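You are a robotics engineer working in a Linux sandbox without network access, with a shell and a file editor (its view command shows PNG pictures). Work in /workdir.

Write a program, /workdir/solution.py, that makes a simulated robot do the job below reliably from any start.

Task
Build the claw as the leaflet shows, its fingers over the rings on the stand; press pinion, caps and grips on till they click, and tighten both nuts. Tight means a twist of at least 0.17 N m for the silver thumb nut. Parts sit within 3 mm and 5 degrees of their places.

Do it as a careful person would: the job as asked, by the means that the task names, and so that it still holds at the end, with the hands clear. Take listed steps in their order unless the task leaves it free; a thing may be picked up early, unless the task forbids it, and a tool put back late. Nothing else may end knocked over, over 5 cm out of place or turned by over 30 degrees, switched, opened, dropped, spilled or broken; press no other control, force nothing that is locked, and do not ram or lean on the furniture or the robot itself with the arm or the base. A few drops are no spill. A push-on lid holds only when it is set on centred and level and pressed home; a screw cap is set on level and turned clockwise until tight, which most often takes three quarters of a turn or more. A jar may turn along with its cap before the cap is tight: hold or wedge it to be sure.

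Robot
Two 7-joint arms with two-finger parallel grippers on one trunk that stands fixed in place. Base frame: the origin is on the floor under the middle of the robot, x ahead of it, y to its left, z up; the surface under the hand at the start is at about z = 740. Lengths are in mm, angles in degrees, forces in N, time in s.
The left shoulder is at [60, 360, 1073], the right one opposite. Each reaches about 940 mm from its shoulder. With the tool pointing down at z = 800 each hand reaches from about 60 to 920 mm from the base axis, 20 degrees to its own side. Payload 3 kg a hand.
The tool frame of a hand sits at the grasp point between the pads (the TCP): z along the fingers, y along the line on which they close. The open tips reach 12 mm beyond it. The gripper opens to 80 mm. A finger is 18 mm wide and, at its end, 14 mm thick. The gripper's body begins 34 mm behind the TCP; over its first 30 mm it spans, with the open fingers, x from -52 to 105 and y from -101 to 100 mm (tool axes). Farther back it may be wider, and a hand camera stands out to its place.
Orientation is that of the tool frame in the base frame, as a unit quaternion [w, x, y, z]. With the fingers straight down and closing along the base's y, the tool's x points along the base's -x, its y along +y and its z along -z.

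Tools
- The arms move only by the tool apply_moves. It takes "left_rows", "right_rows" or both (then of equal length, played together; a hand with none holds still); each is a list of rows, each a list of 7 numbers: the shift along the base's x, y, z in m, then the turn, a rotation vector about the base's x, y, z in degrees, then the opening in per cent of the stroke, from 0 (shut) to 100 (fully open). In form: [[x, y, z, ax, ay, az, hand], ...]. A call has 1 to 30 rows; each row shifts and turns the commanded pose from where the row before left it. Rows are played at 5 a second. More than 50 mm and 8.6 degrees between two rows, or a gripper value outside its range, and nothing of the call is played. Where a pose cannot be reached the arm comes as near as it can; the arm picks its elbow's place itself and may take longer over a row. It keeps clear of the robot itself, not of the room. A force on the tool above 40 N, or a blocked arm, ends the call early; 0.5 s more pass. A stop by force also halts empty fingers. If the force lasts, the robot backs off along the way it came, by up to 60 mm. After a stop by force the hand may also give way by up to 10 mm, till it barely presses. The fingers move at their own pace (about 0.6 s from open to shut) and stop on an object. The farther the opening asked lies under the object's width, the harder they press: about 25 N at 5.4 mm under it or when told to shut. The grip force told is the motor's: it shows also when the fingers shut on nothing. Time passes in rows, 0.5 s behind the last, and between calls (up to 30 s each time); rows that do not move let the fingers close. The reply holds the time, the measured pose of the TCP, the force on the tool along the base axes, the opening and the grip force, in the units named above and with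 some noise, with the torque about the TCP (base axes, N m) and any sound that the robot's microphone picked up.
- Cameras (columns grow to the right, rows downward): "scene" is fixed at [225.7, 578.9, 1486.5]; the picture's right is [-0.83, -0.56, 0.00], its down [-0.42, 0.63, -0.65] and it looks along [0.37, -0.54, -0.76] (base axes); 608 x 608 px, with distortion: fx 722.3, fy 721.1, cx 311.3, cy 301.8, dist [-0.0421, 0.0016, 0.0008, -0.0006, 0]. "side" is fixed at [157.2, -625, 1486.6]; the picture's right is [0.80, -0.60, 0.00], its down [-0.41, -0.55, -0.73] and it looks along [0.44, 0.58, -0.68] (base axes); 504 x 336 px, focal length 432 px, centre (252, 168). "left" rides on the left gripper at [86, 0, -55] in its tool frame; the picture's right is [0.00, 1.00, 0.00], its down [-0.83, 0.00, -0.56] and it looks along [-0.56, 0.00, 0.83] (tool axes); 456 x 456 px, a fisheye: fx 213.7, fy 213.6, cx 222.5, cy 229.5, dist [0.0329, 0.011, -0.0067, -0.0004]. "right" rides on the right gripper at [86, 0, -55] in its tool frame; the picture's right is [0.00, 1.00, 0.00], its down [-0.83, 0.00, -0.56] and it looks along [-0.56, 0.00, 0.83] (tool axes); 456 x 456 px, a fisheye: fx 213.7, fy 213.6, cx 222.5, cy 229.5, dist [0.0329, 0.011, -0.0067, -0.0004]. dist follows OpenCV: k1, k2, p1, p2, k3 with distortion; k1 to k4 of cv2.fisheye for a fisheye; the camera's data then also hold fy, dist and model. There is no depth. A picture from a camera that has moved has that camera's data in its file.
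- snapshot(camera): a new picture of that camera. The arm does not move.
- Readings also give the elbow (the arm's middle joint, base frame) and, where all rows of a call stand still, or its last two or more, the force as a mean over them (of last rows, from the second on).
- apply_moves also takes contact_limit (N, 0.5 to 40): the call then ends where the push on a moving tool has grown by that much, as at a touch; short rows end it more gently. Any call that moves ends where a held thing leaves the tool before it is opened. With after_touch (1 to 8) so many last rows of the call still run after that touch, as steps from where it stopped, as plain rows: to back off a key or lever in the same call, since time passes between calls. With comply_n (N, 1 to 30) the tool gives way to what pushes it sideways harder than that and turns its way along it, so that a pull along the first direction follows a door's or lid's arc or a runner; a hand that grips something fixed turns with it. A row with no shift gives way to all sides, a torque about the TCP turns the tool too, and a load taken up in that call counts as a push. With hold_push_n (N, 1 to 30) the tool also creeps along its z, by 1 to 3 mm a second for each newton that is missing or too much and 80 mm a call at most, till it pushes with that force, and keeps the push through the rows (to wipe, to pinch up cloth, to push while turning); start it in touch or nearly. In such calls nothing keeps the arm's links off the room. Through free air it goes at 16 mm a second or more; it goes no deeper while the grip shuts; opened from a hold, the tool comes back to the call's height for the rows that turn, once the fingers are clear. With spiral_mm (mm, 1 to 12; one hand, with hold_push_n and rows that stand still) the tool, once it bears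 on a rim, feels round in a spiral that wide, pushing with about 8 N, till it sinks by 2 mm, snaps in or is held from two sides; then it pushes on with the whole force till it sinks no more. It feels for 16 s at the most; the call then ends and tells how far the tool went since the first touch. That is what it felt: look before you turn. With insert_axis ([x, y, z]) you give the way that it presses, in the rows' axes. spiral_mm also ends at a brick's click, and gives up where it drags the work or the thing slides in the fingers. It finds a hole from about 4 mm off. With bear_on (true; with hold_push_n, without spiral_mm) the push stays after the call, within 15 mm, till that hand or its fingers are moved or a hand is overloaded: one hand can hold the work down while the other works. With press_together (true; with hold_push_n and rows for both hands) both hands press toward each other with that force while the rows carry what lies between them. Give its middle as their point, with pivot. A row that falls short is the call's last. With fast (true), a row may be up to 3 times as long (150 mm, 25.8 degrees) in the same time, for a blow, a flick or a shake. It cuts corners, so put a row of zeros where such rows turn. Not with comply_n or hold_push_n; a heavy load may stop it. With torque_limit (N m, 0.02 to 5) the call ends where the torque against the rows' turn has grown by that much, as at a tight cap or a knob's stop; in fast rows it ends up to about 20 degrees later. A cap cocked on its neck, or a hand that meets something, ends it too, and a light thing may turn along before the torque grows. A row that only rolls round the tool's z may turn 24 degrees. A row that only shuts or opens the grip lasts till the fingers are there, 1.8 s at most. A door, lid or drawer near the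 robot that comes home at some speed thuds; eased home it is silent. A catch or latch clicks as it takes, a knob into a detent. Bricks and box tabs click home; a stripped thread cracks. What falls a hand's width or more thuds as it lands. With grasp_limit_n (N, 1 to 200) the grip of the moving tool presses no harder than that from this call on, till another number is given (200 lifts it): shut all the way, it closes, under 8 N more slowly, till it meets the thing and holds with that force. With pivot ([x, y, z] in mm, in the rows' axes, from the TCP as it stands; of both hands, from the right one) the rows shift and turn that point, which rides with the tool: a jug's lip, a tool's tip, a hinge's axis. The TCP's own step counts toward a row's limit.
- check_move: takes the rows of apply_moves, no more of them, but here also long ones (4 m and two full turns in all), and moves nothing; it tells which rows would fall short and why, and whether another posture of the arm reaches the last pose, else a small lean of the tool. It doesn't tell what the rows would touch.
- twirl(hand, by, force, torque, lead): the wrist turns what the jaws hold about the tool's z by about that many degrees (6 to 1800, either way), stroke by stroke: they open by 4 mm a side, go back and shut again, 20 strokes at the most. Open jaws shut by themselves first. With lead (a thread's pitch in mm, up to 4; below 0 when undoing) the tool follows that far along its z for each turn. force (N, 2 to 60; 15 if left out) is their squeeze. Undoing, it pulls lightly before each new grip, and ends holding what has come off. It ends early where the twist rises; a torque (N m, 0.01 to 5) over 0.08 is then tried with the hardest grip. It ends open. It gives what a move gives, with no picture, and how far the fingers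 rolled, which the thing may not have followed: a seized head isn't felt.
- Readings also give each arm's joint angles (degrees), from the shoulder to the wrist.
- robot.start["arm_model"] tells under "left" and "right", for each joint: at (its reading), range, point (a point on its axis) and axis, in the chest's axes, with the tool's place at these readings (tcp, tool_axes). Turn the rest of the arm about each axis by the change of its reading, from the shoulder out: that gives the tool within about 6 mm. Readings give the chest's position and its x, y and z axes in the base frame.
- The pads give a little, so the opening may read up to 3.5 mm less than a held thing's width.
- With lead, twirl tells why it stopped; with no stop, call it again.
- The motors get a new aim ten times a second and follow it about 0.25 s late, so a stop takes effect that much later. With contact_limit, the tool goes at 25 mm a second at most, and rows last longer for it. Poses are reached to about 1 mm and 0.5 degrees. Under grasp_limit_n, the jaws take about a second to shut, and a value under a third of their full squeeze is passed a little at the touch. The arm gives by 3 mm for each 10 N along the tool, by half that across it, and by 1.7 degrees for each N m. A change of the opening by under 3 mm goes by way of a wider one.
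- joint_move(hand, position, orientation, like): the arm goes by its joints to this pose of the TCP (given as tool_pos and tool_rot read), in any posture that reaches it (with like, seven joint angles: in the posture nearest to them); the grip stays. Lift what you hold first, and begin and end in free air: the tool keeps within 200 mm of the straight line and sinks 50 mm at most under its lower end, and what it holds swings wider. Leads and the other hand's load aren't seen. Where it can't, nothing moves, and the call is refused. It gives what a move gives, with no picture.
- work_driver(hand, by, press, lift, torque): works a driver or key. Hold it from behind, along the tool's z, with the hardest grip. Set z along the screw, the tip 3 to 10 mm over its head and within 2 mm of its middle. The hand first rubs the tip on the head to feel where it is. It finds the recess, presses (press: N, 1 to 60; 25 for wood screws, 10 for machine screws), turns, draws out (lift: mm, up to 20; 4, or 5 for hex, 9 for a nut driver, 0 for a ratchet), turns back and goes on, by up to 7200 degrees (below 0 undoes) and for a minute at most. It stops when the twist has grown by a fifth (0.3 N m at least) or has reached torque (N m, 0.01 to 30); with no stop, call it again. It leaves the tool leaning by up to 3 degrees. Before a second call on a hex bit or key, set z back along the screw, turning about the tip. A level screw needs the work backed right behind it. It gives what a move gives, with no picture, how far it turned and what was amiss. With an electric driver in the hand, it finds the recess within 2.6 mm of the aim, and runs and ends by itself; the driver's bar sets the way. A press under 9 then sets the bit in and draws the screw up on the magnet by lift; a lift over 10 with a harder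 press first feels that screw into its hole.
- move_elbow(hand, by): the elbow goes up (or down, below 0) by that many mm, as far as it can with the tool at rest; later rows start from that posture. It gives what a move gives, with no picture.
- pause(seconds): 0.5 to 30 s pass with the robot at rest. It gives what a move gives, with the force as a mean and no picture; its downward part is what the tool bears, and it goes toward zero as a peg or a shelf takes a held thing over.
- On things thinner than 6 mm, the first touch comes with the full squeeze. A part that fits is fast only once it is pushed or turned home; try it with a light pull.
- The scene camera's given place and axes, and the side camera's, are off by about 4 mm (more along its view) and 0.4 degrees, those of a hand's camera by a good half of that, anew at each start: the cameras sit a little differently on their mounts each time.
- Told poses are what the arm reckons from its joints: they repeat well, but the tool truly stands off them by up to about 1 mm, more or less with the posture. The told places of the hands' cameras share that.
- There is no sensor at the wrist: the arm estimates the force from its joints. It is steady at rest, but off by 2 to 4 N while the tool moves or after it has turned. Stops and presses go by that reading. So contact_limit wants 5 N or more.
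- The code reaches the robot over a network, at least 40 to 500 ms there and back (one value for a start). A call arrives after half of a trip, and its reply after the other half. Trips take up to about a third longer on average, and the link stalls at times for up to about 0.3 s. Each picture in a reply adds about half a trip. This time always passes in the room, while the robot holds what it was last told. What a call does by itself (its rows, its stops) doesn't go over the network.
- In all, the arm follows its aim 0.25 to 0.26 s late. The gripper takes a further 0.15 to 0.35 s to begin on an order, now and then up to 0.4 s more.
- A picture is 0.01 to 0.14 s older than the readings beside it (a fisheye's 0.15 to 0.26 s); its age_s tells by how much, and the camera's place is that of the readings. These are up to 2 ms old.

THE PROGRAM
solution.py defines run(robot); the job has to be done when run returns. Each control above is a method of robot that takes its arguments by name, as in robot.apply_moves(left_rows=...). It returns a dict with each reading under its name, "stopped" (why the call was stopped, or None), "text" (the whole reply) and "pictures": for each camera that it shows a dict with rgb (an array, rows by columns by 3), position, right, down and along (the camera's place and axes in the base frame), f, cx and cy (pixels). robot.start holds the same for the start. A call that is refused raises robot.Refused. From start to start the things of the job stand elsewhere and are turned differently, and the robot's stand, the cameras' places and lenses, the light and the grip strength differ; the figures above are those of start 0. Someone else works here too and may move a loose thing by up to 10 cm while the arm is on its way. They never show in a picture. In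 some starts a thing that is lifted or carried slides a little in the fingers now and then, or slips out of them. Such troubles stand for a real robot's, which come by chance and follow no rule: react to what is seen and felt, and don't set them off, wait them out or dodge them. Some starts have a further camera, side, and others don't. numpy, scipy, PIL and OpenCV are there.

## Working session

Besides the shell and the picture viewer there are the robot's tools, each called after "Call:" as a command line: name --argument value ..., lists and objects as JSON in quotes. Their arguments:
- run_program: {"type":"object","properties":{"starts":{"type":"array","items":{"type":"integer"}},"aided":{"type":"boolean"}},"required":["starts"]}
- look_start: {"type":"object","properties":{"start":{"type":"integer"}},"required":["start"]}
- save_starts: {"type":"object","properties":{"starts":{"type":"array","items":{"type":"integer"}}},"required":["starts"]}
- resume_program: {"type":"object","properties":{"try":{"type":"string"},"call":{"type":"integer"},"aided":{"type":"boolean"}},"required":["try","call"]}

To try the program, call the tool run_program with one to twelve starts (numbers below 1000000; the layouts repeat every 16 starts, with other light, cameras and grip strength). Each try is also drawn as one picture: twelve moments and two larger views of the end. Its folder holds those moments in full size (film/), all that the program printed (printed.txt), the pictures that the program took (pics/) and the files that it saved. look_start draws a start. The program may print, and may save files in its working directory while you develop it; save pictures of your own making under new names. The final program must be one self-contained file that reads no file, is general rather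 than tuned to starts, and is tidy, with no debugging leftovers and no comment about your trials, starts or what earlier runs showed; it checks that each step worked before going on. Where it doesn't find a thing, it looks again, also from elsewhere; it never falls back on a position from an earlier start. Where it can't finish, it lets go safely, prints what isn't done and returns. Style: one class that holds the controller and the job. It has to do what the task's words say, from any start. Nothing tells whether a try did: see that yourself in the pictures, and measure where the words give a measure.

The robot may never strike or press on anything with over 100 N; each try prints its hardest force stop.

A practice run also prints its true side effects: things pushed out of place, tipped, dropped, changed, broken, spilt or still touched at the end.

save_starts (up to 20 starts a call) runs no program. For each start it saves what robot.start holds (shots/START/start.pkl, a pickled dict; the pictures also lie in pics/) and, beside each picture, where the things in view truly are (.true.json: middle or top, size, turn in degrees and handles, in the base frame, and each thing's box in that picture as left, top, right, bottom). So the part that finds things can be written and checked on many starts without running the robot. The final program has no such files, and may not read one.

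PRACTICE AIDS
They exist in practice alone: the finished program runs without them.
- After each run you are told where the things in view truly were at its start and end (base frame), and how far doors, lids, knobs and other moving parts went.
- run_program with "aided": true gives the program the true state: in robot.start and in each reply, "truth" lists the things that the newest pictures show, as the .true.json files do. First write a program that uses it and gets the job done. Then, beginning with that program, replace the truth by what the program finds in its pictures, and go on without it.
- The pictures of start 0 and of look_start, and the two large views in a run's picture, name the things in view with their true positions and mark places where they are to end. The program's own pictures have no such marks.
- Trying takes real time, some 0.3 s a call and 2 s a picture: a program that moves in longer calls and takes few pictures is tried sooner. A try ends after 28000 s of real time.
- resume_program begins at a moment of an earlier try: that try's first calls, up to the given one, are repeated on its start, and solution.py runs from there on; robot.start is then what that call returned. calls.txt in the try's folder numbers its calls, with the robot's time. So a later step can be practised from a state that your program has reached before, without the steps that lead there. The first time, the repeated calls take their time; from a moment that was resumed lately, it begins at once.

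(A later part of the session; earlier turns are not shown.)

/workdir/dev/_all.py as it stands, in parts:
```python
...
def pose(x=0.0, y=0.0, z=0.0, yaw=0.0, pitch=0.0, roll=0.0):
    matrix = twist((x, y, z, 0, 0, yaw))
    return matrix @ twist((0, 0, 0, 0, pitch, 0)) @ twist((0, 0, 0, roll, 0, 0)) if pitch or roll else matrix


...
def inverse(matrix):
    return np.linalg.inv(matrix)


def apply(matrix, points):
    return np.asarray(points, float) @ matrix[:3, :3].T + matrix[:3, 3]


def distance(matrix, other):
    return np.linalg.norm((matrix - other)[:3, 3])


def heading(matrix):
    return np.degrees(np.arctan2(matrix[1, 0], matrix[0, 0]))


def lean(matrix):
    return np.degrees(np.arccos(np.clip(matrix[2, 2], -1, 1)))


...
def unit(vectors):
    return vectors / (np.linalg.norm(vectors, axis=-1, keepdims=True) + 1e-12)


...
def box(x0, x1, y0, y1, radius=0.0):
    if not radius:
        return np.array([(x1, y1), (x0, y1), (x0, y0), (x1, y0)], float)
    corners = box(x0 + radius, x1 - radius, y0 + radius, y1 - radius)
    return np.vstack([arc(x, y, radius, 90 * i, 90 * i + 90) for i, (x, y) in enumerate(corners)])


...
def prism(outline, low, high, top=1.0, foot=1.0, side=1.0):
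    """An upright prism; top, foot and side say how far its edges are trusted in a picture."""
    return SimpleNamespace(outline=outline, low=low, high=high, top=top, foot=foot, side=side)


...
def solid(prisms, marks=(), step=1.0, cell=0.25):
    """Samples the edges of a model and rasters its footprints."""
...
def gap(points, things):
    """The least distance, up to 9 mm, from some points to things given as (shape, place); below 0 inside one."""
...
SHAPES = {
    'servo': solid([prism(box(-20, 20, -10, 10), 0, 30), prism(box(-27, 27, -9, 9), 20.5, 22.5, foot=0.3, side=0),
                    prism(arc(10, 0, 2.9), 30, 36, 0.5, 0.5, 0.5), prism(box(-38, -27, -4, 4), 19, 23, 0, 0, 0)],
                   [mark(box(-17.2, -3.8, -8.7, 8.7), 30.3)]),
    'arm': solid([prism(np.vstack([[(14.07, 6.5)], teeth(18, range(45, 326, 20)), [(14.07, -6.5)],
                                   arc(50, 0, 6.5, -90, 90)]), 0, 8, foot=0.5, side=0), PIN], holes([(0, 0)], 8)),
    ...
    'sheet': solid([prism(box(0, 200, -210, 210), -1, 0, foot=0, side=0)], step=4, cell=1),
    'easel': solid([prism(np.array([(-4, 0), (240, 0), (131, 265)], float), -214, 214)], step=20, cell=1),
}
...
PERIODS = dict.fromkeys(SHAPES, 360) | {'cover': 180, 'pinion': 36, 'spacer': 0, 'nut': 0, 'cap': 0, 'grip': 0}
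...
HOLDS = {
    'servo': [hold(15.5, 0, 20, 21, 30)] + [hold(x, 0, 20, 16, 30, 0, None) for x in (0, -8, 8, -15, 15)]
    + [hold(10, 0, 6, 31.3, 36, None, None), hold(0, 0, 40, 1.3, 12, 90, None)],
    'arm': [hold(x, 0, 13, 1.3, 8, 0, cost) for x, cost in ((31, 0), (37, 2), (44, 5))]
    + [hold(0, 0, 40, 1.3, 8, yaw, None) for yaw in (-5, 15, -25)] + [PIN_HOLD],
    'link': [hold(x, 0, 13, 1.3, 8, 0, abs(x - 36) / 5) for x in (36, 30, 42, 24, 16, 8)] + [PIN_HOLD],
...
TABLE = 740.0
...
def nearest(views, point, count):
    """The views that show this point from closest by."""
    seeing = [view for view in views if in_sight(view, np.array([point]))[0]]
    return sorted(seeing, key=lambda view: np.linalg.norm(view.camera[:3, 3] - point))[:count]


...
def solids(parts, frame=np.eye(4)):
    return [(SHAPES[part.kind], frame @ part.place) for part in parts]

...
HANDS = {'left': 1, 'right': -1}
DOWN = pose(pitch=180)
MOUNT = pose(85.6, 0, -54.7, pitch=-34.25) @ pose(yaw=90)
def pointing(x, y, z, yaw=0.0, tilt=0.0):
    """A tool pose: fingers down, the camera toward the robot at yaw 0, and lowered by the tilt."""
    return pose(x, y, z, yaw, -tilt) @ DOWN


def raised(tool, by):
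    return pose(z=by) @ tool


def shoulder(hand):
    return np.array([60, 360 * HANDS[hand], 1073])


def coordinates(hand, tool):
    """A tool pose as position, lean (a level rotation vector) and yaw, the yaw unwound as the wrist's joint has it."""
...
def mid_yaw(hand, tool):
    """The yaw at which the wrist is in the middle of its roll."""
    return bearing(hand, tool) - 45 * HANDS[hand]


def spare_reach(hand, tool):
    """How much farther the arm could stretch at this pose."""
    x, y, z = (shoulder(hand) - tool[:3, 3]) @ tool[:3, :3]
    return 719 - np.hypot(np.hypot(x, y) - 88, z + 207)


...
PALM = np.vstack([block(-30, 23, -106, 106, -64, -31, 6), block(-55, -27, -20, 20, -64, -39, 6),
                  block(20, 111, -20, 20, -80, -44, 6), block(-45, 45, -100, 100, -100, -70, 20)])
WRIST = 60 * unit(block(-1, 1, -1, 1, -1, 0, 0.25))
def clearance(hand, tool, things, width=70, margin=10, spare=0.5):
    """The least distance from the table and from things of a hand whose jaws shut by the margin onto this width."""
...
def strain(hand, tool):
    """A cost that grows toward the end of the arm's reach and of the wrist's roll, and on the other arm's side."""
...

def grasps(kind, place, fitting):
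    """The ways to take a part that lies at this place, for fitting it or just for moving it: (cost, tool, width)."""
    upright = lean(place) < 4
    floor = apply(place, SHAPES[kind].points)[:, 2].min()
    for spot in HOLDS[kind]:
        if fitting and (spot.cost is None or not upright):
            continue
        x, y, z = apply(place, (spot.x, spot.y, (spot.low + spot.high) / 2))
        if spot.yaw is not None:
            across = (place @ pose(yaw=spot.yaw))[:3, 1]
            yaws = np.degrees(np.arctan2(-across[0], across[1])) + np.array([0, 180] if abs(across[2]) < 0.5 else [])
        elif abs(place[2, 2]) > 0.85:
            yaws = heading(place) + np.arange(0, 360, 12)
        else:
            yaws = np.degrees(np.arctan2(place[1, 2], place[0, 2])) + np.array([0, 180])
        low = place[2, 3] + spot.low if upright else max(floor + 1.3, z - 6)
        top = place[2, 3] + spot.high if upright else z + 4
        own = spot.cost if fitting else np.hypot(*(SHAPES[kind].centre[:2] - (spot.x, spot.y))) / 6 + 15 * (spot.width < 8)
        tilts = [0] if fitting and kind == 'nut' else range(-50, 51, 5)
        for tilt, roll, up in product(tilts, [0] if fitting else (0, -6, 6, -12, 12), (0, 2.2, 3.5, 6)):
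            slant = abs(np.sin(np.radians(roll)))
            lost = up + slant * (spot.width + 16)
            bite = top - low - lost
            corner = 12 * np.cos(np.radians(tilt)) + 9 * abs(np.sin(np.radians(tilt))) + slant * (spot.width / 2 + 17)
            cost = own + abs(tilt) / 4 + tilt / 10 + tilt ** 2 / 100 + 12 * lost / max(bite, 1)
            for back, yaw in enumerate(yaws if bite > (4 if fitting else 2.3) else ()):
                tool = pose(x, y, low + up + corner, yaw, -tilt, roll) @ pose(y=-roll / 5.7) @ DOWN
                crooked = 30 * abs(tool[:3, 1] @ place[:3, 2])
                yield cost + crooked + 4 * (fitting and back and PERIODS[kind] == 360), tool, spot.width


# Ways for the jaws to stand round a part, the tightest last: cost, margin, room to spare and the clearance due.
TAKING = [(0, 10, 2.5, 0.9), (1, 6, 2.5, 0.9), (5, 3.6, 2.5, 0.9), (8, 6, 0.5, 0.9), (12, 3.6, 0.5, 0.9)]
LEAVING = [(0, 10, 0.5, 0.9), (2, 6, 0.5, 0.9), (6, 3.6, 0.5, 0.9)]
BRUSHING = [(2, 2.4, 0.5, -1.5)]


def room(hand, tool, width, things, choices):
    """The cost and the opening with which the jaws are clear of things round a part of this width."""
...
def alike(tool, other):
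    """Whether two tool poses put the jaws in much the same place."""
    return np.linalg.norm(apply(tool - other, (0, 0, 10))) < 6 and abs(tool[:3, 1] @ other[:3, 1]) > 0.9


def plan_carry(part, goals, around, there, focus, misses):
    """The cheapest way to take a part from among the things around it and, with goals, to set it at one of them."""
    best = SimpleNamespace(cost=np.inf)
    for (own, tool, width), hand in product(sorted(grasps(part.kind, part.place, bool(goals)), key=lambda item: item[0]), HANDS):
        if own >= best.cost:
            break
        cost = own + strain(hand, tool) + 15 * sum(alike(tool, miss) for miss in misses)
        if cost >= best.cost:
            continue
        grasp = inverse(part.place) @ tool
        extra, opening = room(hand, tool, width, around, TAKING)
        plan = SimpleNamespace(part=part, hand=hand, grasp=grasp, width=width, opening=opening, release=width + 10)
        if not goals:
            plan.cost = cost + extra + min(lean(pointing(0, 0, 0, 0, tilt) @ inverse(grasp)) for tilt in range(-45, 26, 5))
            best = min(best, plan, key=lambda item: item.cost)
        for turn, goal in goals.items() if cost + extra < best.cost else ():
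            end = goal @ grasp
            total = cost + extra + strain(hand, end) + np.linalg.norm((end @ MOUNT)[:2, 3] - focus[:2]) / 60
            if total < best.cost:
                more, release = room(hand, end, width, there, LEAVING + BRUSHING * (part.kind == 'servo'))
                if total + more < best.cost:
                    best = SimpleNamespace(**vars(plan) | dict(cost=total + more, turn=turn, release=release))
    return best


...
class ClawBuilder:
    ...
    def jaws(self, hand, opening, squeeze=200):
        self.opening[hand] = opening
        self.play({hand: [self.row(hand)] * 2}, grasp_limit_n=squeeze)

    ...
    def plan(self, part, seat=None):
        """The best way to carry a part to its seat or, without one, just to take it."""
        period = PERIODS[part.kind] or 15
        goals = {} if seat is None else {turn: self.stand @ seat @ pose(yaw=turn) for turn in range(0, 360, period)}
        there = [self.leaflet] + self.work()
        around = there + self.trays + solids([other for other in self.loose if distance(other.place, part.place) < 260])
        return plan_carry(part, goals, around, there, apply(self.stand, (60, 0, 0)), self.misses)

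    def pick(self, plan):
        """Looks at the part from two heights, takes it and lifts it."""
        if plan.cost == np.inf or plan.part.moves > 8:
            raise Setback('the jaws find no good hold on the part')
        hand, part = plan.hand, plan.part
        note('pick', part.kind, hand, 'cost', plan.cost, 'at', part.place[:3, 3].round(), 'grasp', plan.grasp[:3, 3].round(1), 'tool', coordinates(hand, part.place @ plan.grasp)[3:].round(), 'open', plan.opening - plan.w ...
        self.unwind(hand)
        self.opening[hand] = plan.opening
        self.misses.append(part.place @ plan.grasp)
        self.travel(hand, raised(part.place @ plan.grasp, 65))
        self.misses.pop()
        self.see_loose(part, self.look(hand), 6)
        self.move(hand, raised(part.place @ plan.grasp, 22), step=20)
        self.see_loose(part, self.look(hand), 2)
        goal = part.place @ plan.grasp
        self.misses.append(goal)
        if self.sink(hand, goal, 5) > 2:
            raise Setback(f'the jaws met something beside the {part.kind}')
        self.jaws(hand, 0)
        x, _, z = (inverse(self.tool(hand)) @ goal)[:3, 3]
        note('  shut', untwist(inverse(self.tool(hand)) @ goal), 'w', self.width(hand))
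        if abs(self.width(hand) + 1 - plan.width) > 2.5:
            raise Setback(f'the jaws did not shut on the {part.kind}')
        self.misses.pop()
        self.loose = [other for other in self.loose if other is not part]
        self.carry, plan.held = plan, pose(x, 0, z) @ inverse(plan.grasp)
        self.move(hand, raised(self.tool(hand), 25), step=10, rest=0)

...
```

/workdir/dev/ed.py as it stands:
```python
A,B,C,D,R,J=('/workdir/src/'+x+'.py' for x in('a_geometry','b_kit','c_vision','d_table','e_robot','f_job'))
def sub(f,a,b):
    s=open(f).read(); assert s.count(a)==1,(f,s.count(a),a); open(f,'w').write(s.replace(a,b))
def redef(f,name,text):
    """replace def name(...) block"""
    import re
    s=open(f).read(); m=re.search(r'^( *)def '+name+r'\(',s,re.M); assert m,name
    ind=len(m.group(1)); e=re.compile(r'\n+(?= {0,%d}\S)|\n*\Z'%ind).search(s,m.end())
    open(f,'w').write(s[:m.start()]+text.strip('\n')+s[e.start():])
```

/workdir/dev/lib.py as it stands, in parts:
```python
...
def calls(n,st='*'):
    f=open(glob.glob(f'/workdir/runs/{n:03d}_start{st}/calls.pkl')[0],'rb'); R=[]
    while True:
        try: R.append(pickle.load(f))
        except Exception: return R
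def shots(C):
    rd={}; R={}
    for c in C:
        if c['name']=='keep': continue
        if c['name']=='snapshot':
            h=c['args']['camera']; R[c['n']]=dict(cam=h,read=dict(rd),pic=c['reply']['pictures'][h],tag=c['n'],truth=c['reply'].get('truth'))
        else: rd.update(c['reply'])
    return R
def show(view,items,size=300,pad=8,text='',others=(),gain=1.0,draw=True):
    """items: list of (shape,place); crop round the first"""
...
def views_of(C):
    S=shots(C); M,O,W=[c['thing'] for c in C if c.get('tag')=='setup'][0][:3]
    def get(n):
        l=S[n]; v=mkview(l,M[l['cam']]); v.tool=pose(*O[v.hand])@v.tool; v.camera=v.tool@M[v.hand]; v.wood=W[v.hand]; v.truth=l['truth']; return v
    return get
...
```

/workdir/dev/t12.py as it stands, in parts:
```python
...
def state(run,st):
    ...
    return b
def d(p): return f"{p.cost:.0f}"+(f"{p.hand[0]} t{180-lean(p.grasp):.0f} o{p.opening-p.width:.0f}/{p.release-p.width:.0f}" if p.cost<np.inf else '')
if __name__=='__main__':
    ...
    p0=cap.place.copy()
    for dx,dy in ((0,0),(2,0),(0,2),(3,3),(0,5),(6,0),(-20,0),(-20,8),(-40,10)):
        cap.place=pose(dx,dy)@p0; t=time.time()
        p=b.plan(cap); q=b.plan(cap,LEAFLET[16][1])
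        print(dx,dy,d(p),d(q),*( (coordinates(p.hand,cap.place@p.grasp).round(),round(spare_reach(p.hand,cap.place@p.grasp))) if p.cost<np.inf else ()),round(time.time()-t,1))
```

View /workdir/v/a.png

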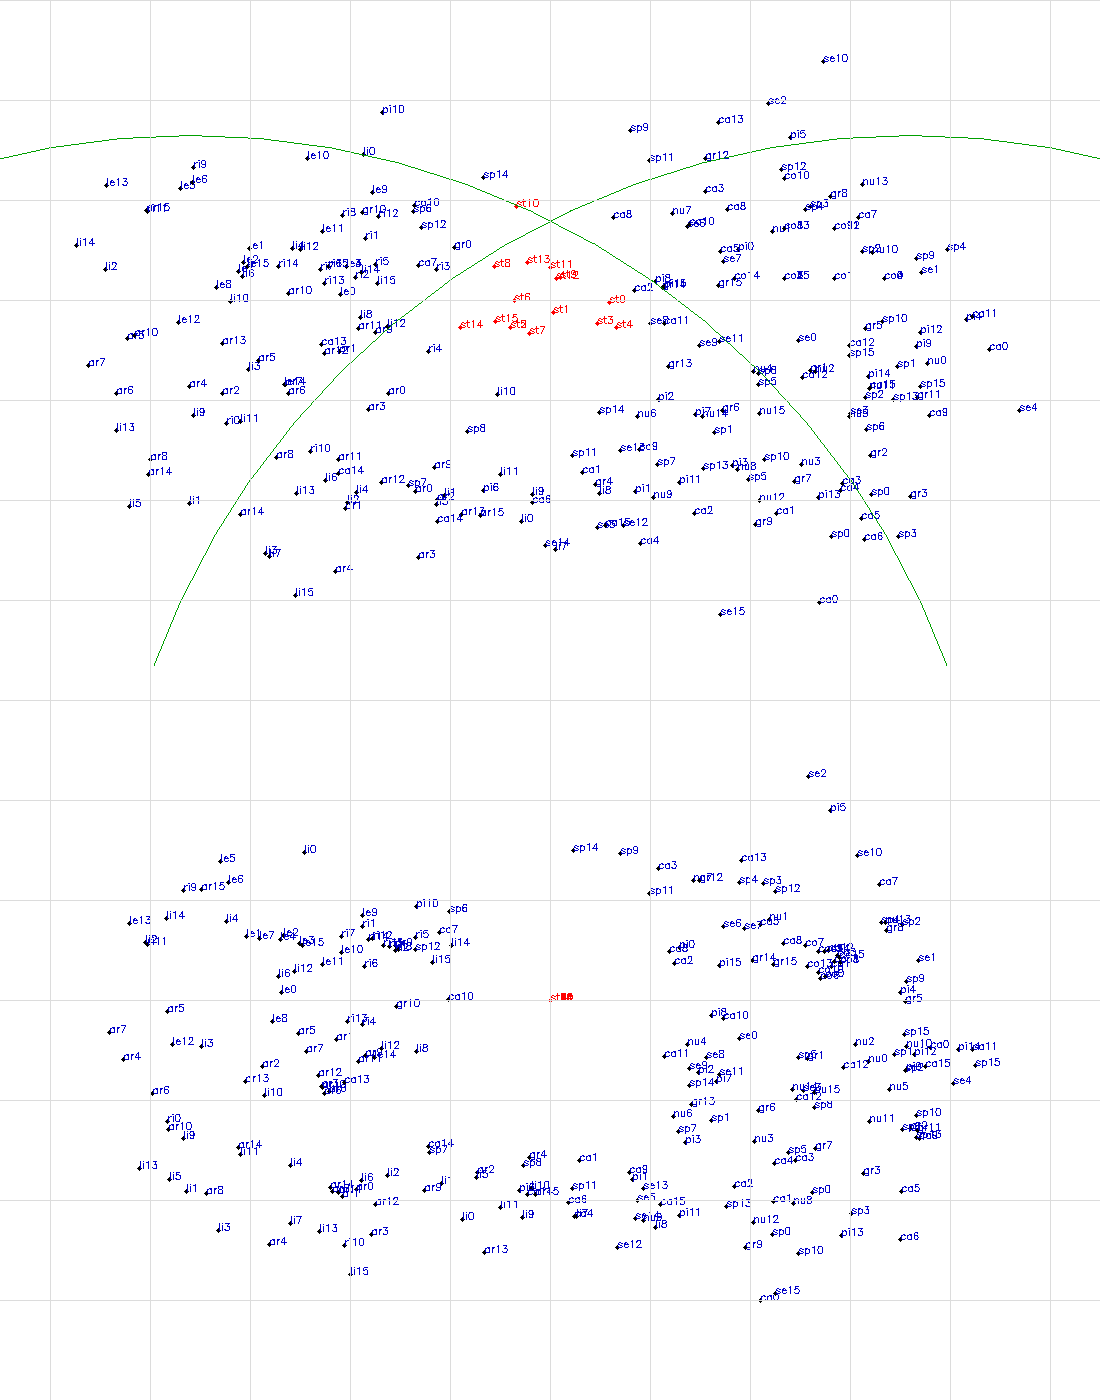

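```bash
cd /workdir/dev && cat > e.py <<'EOF'
from ed import *
redef(R,'grasps','''
def grasps(kind, place, fitting):
    """The ways to take a part that lies at this place, for fitting it or just for moving it.

    Each is (cost, tool, width, aside); with aside, the tool stands that far off and one jaw sweeps the part in.
    """
    upright = lean(place) < 4
    floor = apply(place, SHAPES[kind].points)[:, 2].min()
    for spot in HOLDS[kind]:
        if fitting and (spot.cost is None or not upright):
            continue
        x, y, z = apply(place, (spot.x, spot.y, (spot.low + spot.high) / 2))
        if spot.yaw is not None:
            across = (place @ pose(yaw=spot.yaw))[:3, 1]
            yaws = np.degrees(np.arctan2(-across[0], across[1])) + np.array([0, 180] if abs(across[2]) < 0.5 else [])
        elif abs(place[2, 2]) > 0.85:
            yaws = heading(place) + np.arange(0, 360, 12)
        else:
            yaws = np.degrees(np.arctan2(place[1, 2], place[0, 2])) + np.array([0, 180])
        low = place[2, 3] + spot.low if upright else max(floor + 1.3, z - 6)
        top = place[2, 3] + spot.high if upright else z + 4
        off_centre = np.hypot(*(SHAPES[kind].centre[:2] - (spot.x, spot.y)))
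        own = spot.cost if fitting else off_centre / 6 + 15 * (spot.width < 8)
        tilts = [0] if fitting and kind == 'nut' else range(-50, 51, 5)
        stances = list(product([0] if fitting else (0, -6, 6, -12, 12), (0, 2.2, 3.5, 6), [0]))
        if not fitting and off_centre < 9:
            stances += product([0], [0], np.array([-1, -0.5, 0.5, 1]) * (70 - spot.width) / 2)
        for tilt, (roll, up, aside) in product(tilts, stances):
            slant = abs(np.sin(np.radians(roll)))
            lost = up + slant * (spot.width + 16)
            bite = top - low - lost
            corner = 12 * np.cos(np.radians(tilt)) + 9 * abs(np.sin(np.radians(tilt))) + slant * (spot.width / 2 + 17)
            cost = own + abs(tilt) / 4 + tilt / 10 + tilt ** 2 / 100 + 12 * lost / max(bite, 1) + abs(aside)
            for back, yaw in enumerate(yaws if bite > (4 if fitting else 2.3) else ()):
                tool = pose(x, y, low + up + corner, yaw, -tilt, roll) @ pose(y=aside - roll / 5.7) @ DOWN
                crooked = 30 * abs(tool[:3, 1] @ place[:3, 2])
                yield cost + crooked + 4 * (fitting and back and PERIODS[kind] == 360), tool, spot.width, aside
''')
redef(R,'plan_carry','''
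def slides(part, shift, things):
    """Whether a part can be pushed along by this shift without meeting any of the things."""
    points = apply(raised(part.place, 1.5), SHAPES[part.kind].points)
    return gap(np.vstack([points + share * shift for share in np.linspace(0, 1, 12)]), things) > 1


def plan_carry(part, goals, around, there, focus, misses):
    """The cheapest way to take a part from among the things around it and, with goals, to set it at one of them."""
    best = SimpleNamespace(cost=np.inf)
    ways = sorted(grasps(part.kind, part.place, bool(goals)), key=lambda item: item[0])
    for (own, tool, width, aside), hand in product(ways, HANDS):
        if own >= best.cost:
            break
        cost = own + strain(hand, tool) + 15 * sum(alike(tool, miss) for miss in misses)
        if cost >= best.cost:
            continue
        grasp = inverse(part.place) @ tool
        extra, opening = room(hand, tool, width + 2 * abs(aside), around + solids([part]), TAKING)
        if cost + extra >= best.cost or aside and not slides(part, 2 * aside * tool[:3, 1], around):
            continue
        plan = dict(part=part, hand=hand, grasp=grasp, width=width, aside=aside, opening=opening)
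        if not goals:
            askew = min(lean(pointing(0, 0, 0, 0, tilt) @ inverse(grasp)) for tilt in range(-45, 26, 5))
            best = min(best, SimpleNamespace(**plan, cost=cost + extra + askew), key=lambda item: item.cost)
        for turn, goal in goals.items():
            end = goal @ grasp
            total = cost + extra + strain(hand, end) + np.linalg.norm((end @ MOUNT)[:2, 3] - focus[:2]) / 60
            if total < best.cost:
                more, release = room(hand, end, width, there, LEAVING + BRUSHING * (part.kind == 'servo'))
                if total + more < best.cost:
                    best = SimpleNamespace(**plan, cost=total + more, turn=turn, release=release)
    return best
''')
sub(J,"""        around = there + self.trays + solids([other for other in self.loose if distance(other.place, part.place) < 260])
        return plan_carry(part, goals, around, there, apply(self.stand, (60, 0, 0)), self.misses)
""","""        near = [other for other in self.loose if other is not part and distance(other.place, part.place) < 260]
        around = there + self.trays + solids(near)
        return plan_carry(part, goals, around, there, apply(self.stand, (60, 0, 0)), self.misses)
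""")
sub(J,", plan.release - plan.width)",", getattr(plan, 'release', 0) - plan.width)")
sub(J,"""        self.jaws(hand, 0)
        x, _, z =""","""        if plan.aside:
            self.jaws(hand, 0, squeeze=6)
        self.jaws(hand, 0)
        x, _, z =""")
sub(J,"pose(x, 0, z) @ inverse(plan.grasp)","pose(x, plan.aside, z) @ inverse(plan.grasp)")
EOF
python e.py; sed -i 's|o{p.opening-p.width:.0f}/{p.release-p.width:.0f}|o{p.opening-p.width:.0f}/{vars(p).get("release",p.width+10)-p.width:.0f}|' t12.py t3.py; sed -i "s/get(\"release\"/get('release'/" t12.py t3.py; python t12.py
```

```text
[ 891.41 -291.42  740.  ]
0 0 inf inf 2.9
2 0 inf inf 2.9
0 2 inf inf 2.7
3 3 inf inf 2.7
0 5 inf inf 3.1
6 0 inf inf 2.9
-20 0 32r t30 o10/10 30r t30 o10/10 [ 871. -291.  760.   29.   -9.   72.] 12 2.5
-20 8 inf inf 4.1
-40 10 28r t26 o10/10 35r t40 o10/10 [ 850. -281.  760.   25.   -4.  -85.] 17 2.7
```

```bash
cd /workdir/dev && cat > q.py <<'EOF'
from t12 import *
b=state(13,20)
cap=max([p for p in b.loose if p.kind=='cap'],key=lambda p:p.place[0,3])
res=[]
for own,tool,w,aside in grasps('cap',cap.place,False):
    if abs(aside)>20 and strain('right',tool)<np.inf:
        c=clearance('right',tool,[b.leaflet],w+2*abs(aside),3.6)
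        if c>0.5: res.append((round(own),round(c,1),aside,coordinates('right',tool).round(),round(spare_reach('right',tool)),clearance('right',tool,b.trays,70,3.6),clearance('right',tool,solids([cap]),70,3.6), slides(cap,2*aside*tool[:3,1],[b.leaflet]), slides(cap,2*aside*tool[:3,1],b.trays)))
print(len(res)); [print(r) for r in res[:10]]
for t in (25,27.5,30): 
    corner = 12 * np.cos(np.radians(t)) + 9 * abs(np.sin(np.radians(t)))
    print(t,apply(pointing(0,0,2.5+corner,0,t),PALM)[:,2].min())
EOF
python q.py
```

```text
0
25 10.146173376501038
27.5 5.074248108006941
30 -0.0025773880714368147
```

```bash
cd /workdir/dev && cat > q.py <<'EOF'
from t12 import *
b=state(13,20)
cap=max([p for p in b.loose if p.kind=='cap'],key=lambda p:p.place[0,3])
x,y,z=cap.place[:3,3]; res=[]
for yaw in range(-180,180,3):
  for tilt in np.arange(-65,66,2.5):
    for aside in (-28,28):
        corner = 12 * np.cos(np.radians(tilt)) + 9 * abs(np.sin(np.radians(tilt))) 
        tool=pose(x,y,z+2.5+corner,yaw,-tilt)@pose(y=aside)@DOWN
        s=spare_reach('right',tool); h=apply(tool,PALM)[:,2].min()-TABLE
        if s>0 and h>-1 and abs(coordinates('right',tool)[5]-mid_yaw('right',tool))<156:
            wrist = np.r_[88 * unit(apply(inverse(tool), shoulder('right'))[:2]), -207]
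            P=apply(tool,PALM); c=gap(P,[b.leaflet]); w=gap(WRIST+apply(tool,wrist),[b.leaflet])
            if min(c,w)>-3: 
                k=np.argmin([gap(P[i:i+1],[b.leaflet]) for i in range(len(P))]) if min(s,c,w)>0 else 0
                res.append((round(min(s,c,w),1),round(s,1),round(c,1),round(w,1),yaw,tilt,aside,*PALM[k].round()))
for t in sorted({r[5] for r in res}): print(t,*[tuple(map(float,x)) for x in sorted(res,reverse=True) if x[5]==t][:5])
EOF
python q.py
```

```text
-50.0 (-1.0, 0.8, -1.0, 9.0, -99.0, -50.0, -28.0, -30.0, -106.0, -64.0) (-1.9, 7.9, -1.9, 9.0, -102.0, -50.0, -28.0, -30.0, -106.0, -64.0)
-47.5 (-2.7, 2.0, -2.7, 9.0, -99.0, -47.5, -28.0, -30.0, -106.0, -64.0)
25.0 (-2.9, 0.5, -2.9, 9.0, 84.0, 25.0, 28.0, -30.0, -106.0, -64.0)
27.5 (-1.0, 0.6, -1.0, 9.0, 84.0, 27.5, 28.0, -30.0, -106.0, -64.0) (-2.2, 4.8, -2.2, 9.0, 81.0, 27.5, 28.0, -30.0, -106.0, -64.0)
30.0 (0.4, 0.4, 1.7, 9.0, 84.0, 30.0, 28.0, -55.0, 3.0, -39.0) (0.3, 5.1, 0.3, 9.0, 81.0, 30.0, 28.0, -55.0, 3.0, -39.0) (-1.1, 9.5, -1.1, 9.0, 78.0, 30.0, 28.0, -30.0, -106.0, -64.0) (-2.3, 13.7, -2.3, 9.0, 75.0, 30.0, 28.0, -30.0, -106.0, -64.0)
```

```bash
cd /workdir/dev && cat > q.py <<'EOF'
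from t12 import *
b=state(13,20)
cap=max([p for p in b.loose if p.kind=='cap'],key=lambda p:p.place[0,3])
x,y,z=cap.place[:3,3]
tool=pose(x,y,z+17,84,-25)@pose(y=28)@DOWN
print(b.leaflet[1]); q=apply(tool,(-30,-106,-64)); print(q, apply(inverse(b.leaflet[1]),q))
C=calls(13,20); V=views_of(C); vs=[V(n) for n in list(shots(C))[:12]]
v=nearest(vs,cap.place[:3,3],2)
Lf=b.leaflet[1]@pose(roll=-90)@pose(pitch=-63)
out(np.hstack([show(u,[(solid([prism(box(-90,90,-90,90),0,1,0.01,0,0)],step=40),cap.place),(SHAPES['sheet'],Lf),(SHAPES['cap'],cap.place)],size=600) for u in v]))
EOF
python q.py
```

```text
[[  1.     0.     0.   827.65]
 [  0.     0.    -1.   -44.73]
 [ -0.     1.     0.   740.  ]
 [  0.     0.     0.     1.  ]]
[ 968.99 -299.43  827.68] [140.18  87.68 255.35]
```

View /workdir/v/a.png

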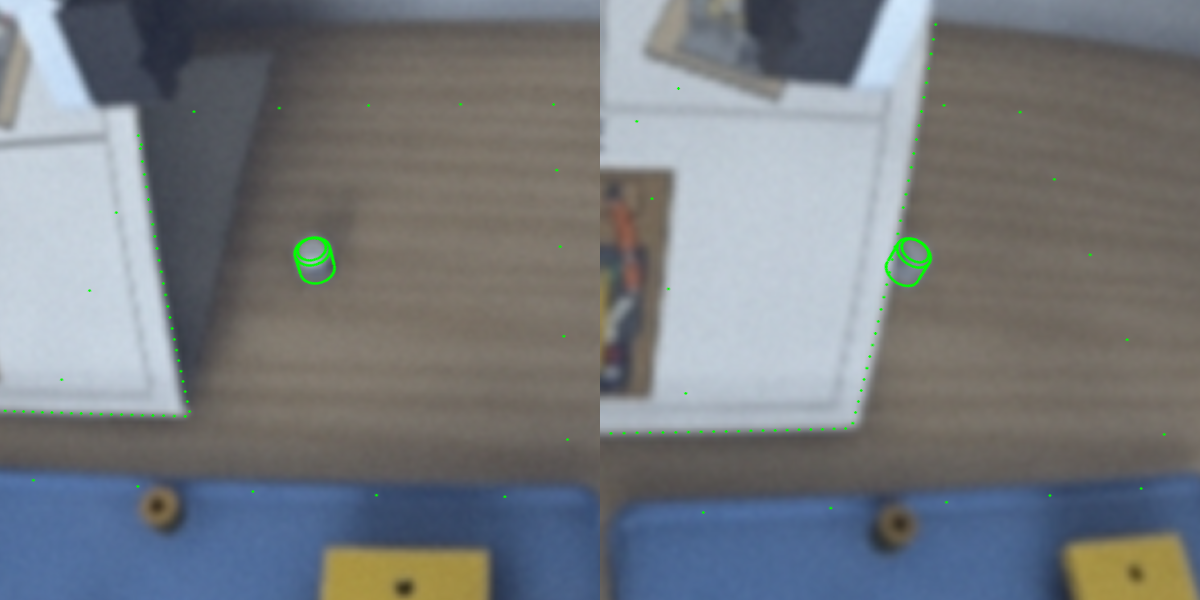

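```bash
cd /workdir/dev && cat > e.py <<'EOF'
from ed import *
sub(R,"np.arange(0, 360, 12)","np.arange(0, 360, 12 if fitting else 6)")
sub(R,"product([0], [0], np.array","product([0], [1.2], np.array")
sub(B,"float), -214, 214)]","float), -211, 211)]")
EOF
python e.py; sed -i 's/print(dx,dy,d(p),d(q),/print(dx,dy,d(p),vars(p).get("aside"),d(q),/; s/(-40,10))/(-40,10),(-2,-2),(10,-10),(30,-30),(30,-50),(60,-70))/' t12.py; python t12.py
```

```text
[ 891.41 -291.42  740.  ]
0 0 34r t30 o10/10 0 32r t30 o10/10 [ 891. -291.  760.   26.  -15.   60.] 8 3.3
2 0 36r t30 o10/10 0 33r t30 o10/10 [ 893. -291.  760.   26.  -15.   60.] 6 3.6
0 2 inf None inf 6.0
3 3 inf None inf 5.7
0 5 inf None inf 6.2
6 0 58r t30 o10/10 0 inf [ 897. -291.  763.   26.  -15.   60.] 3 5.8
-20 0 29r t30 o10/10 0 30r t30 o10/10 [ 871. -291.  760.   27.  -12.   66.] 20 4.1
-20 8 56r t45 o38/10 -14.25 inf [ 857. -282.  759.   45.   -5.  -96.] 3 5.2
-40 10 25r t21 o10/10 0 32r t40 o10/10 [ 850. -281.  759.   20.   -4.  -85.] 19 3.3
-2 -2 30r t30 o10/10 0 31r t30 o10/10 [ 889. -293.  760.   24.  -18.   54.] 17 2.8
10 -10 39r t26 o10/10 0 inf [ 900. -301.  760.   20.  -16.   65.] 3 3.4
30 -30 61r t30 o67/10 28.5 inf [ 898. -305.  759.   24.  -18.   54.] 8 3.4
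30 -50 48r t30 o67/10 28.5 inf [ 918. -370.  759.   -3.  -30.  174.] 17 2.8
60 -70 64r t40 o67/10 28.5 inf [ 943. -389.  759.  -12.  -38.  162.] 2 2.2
```

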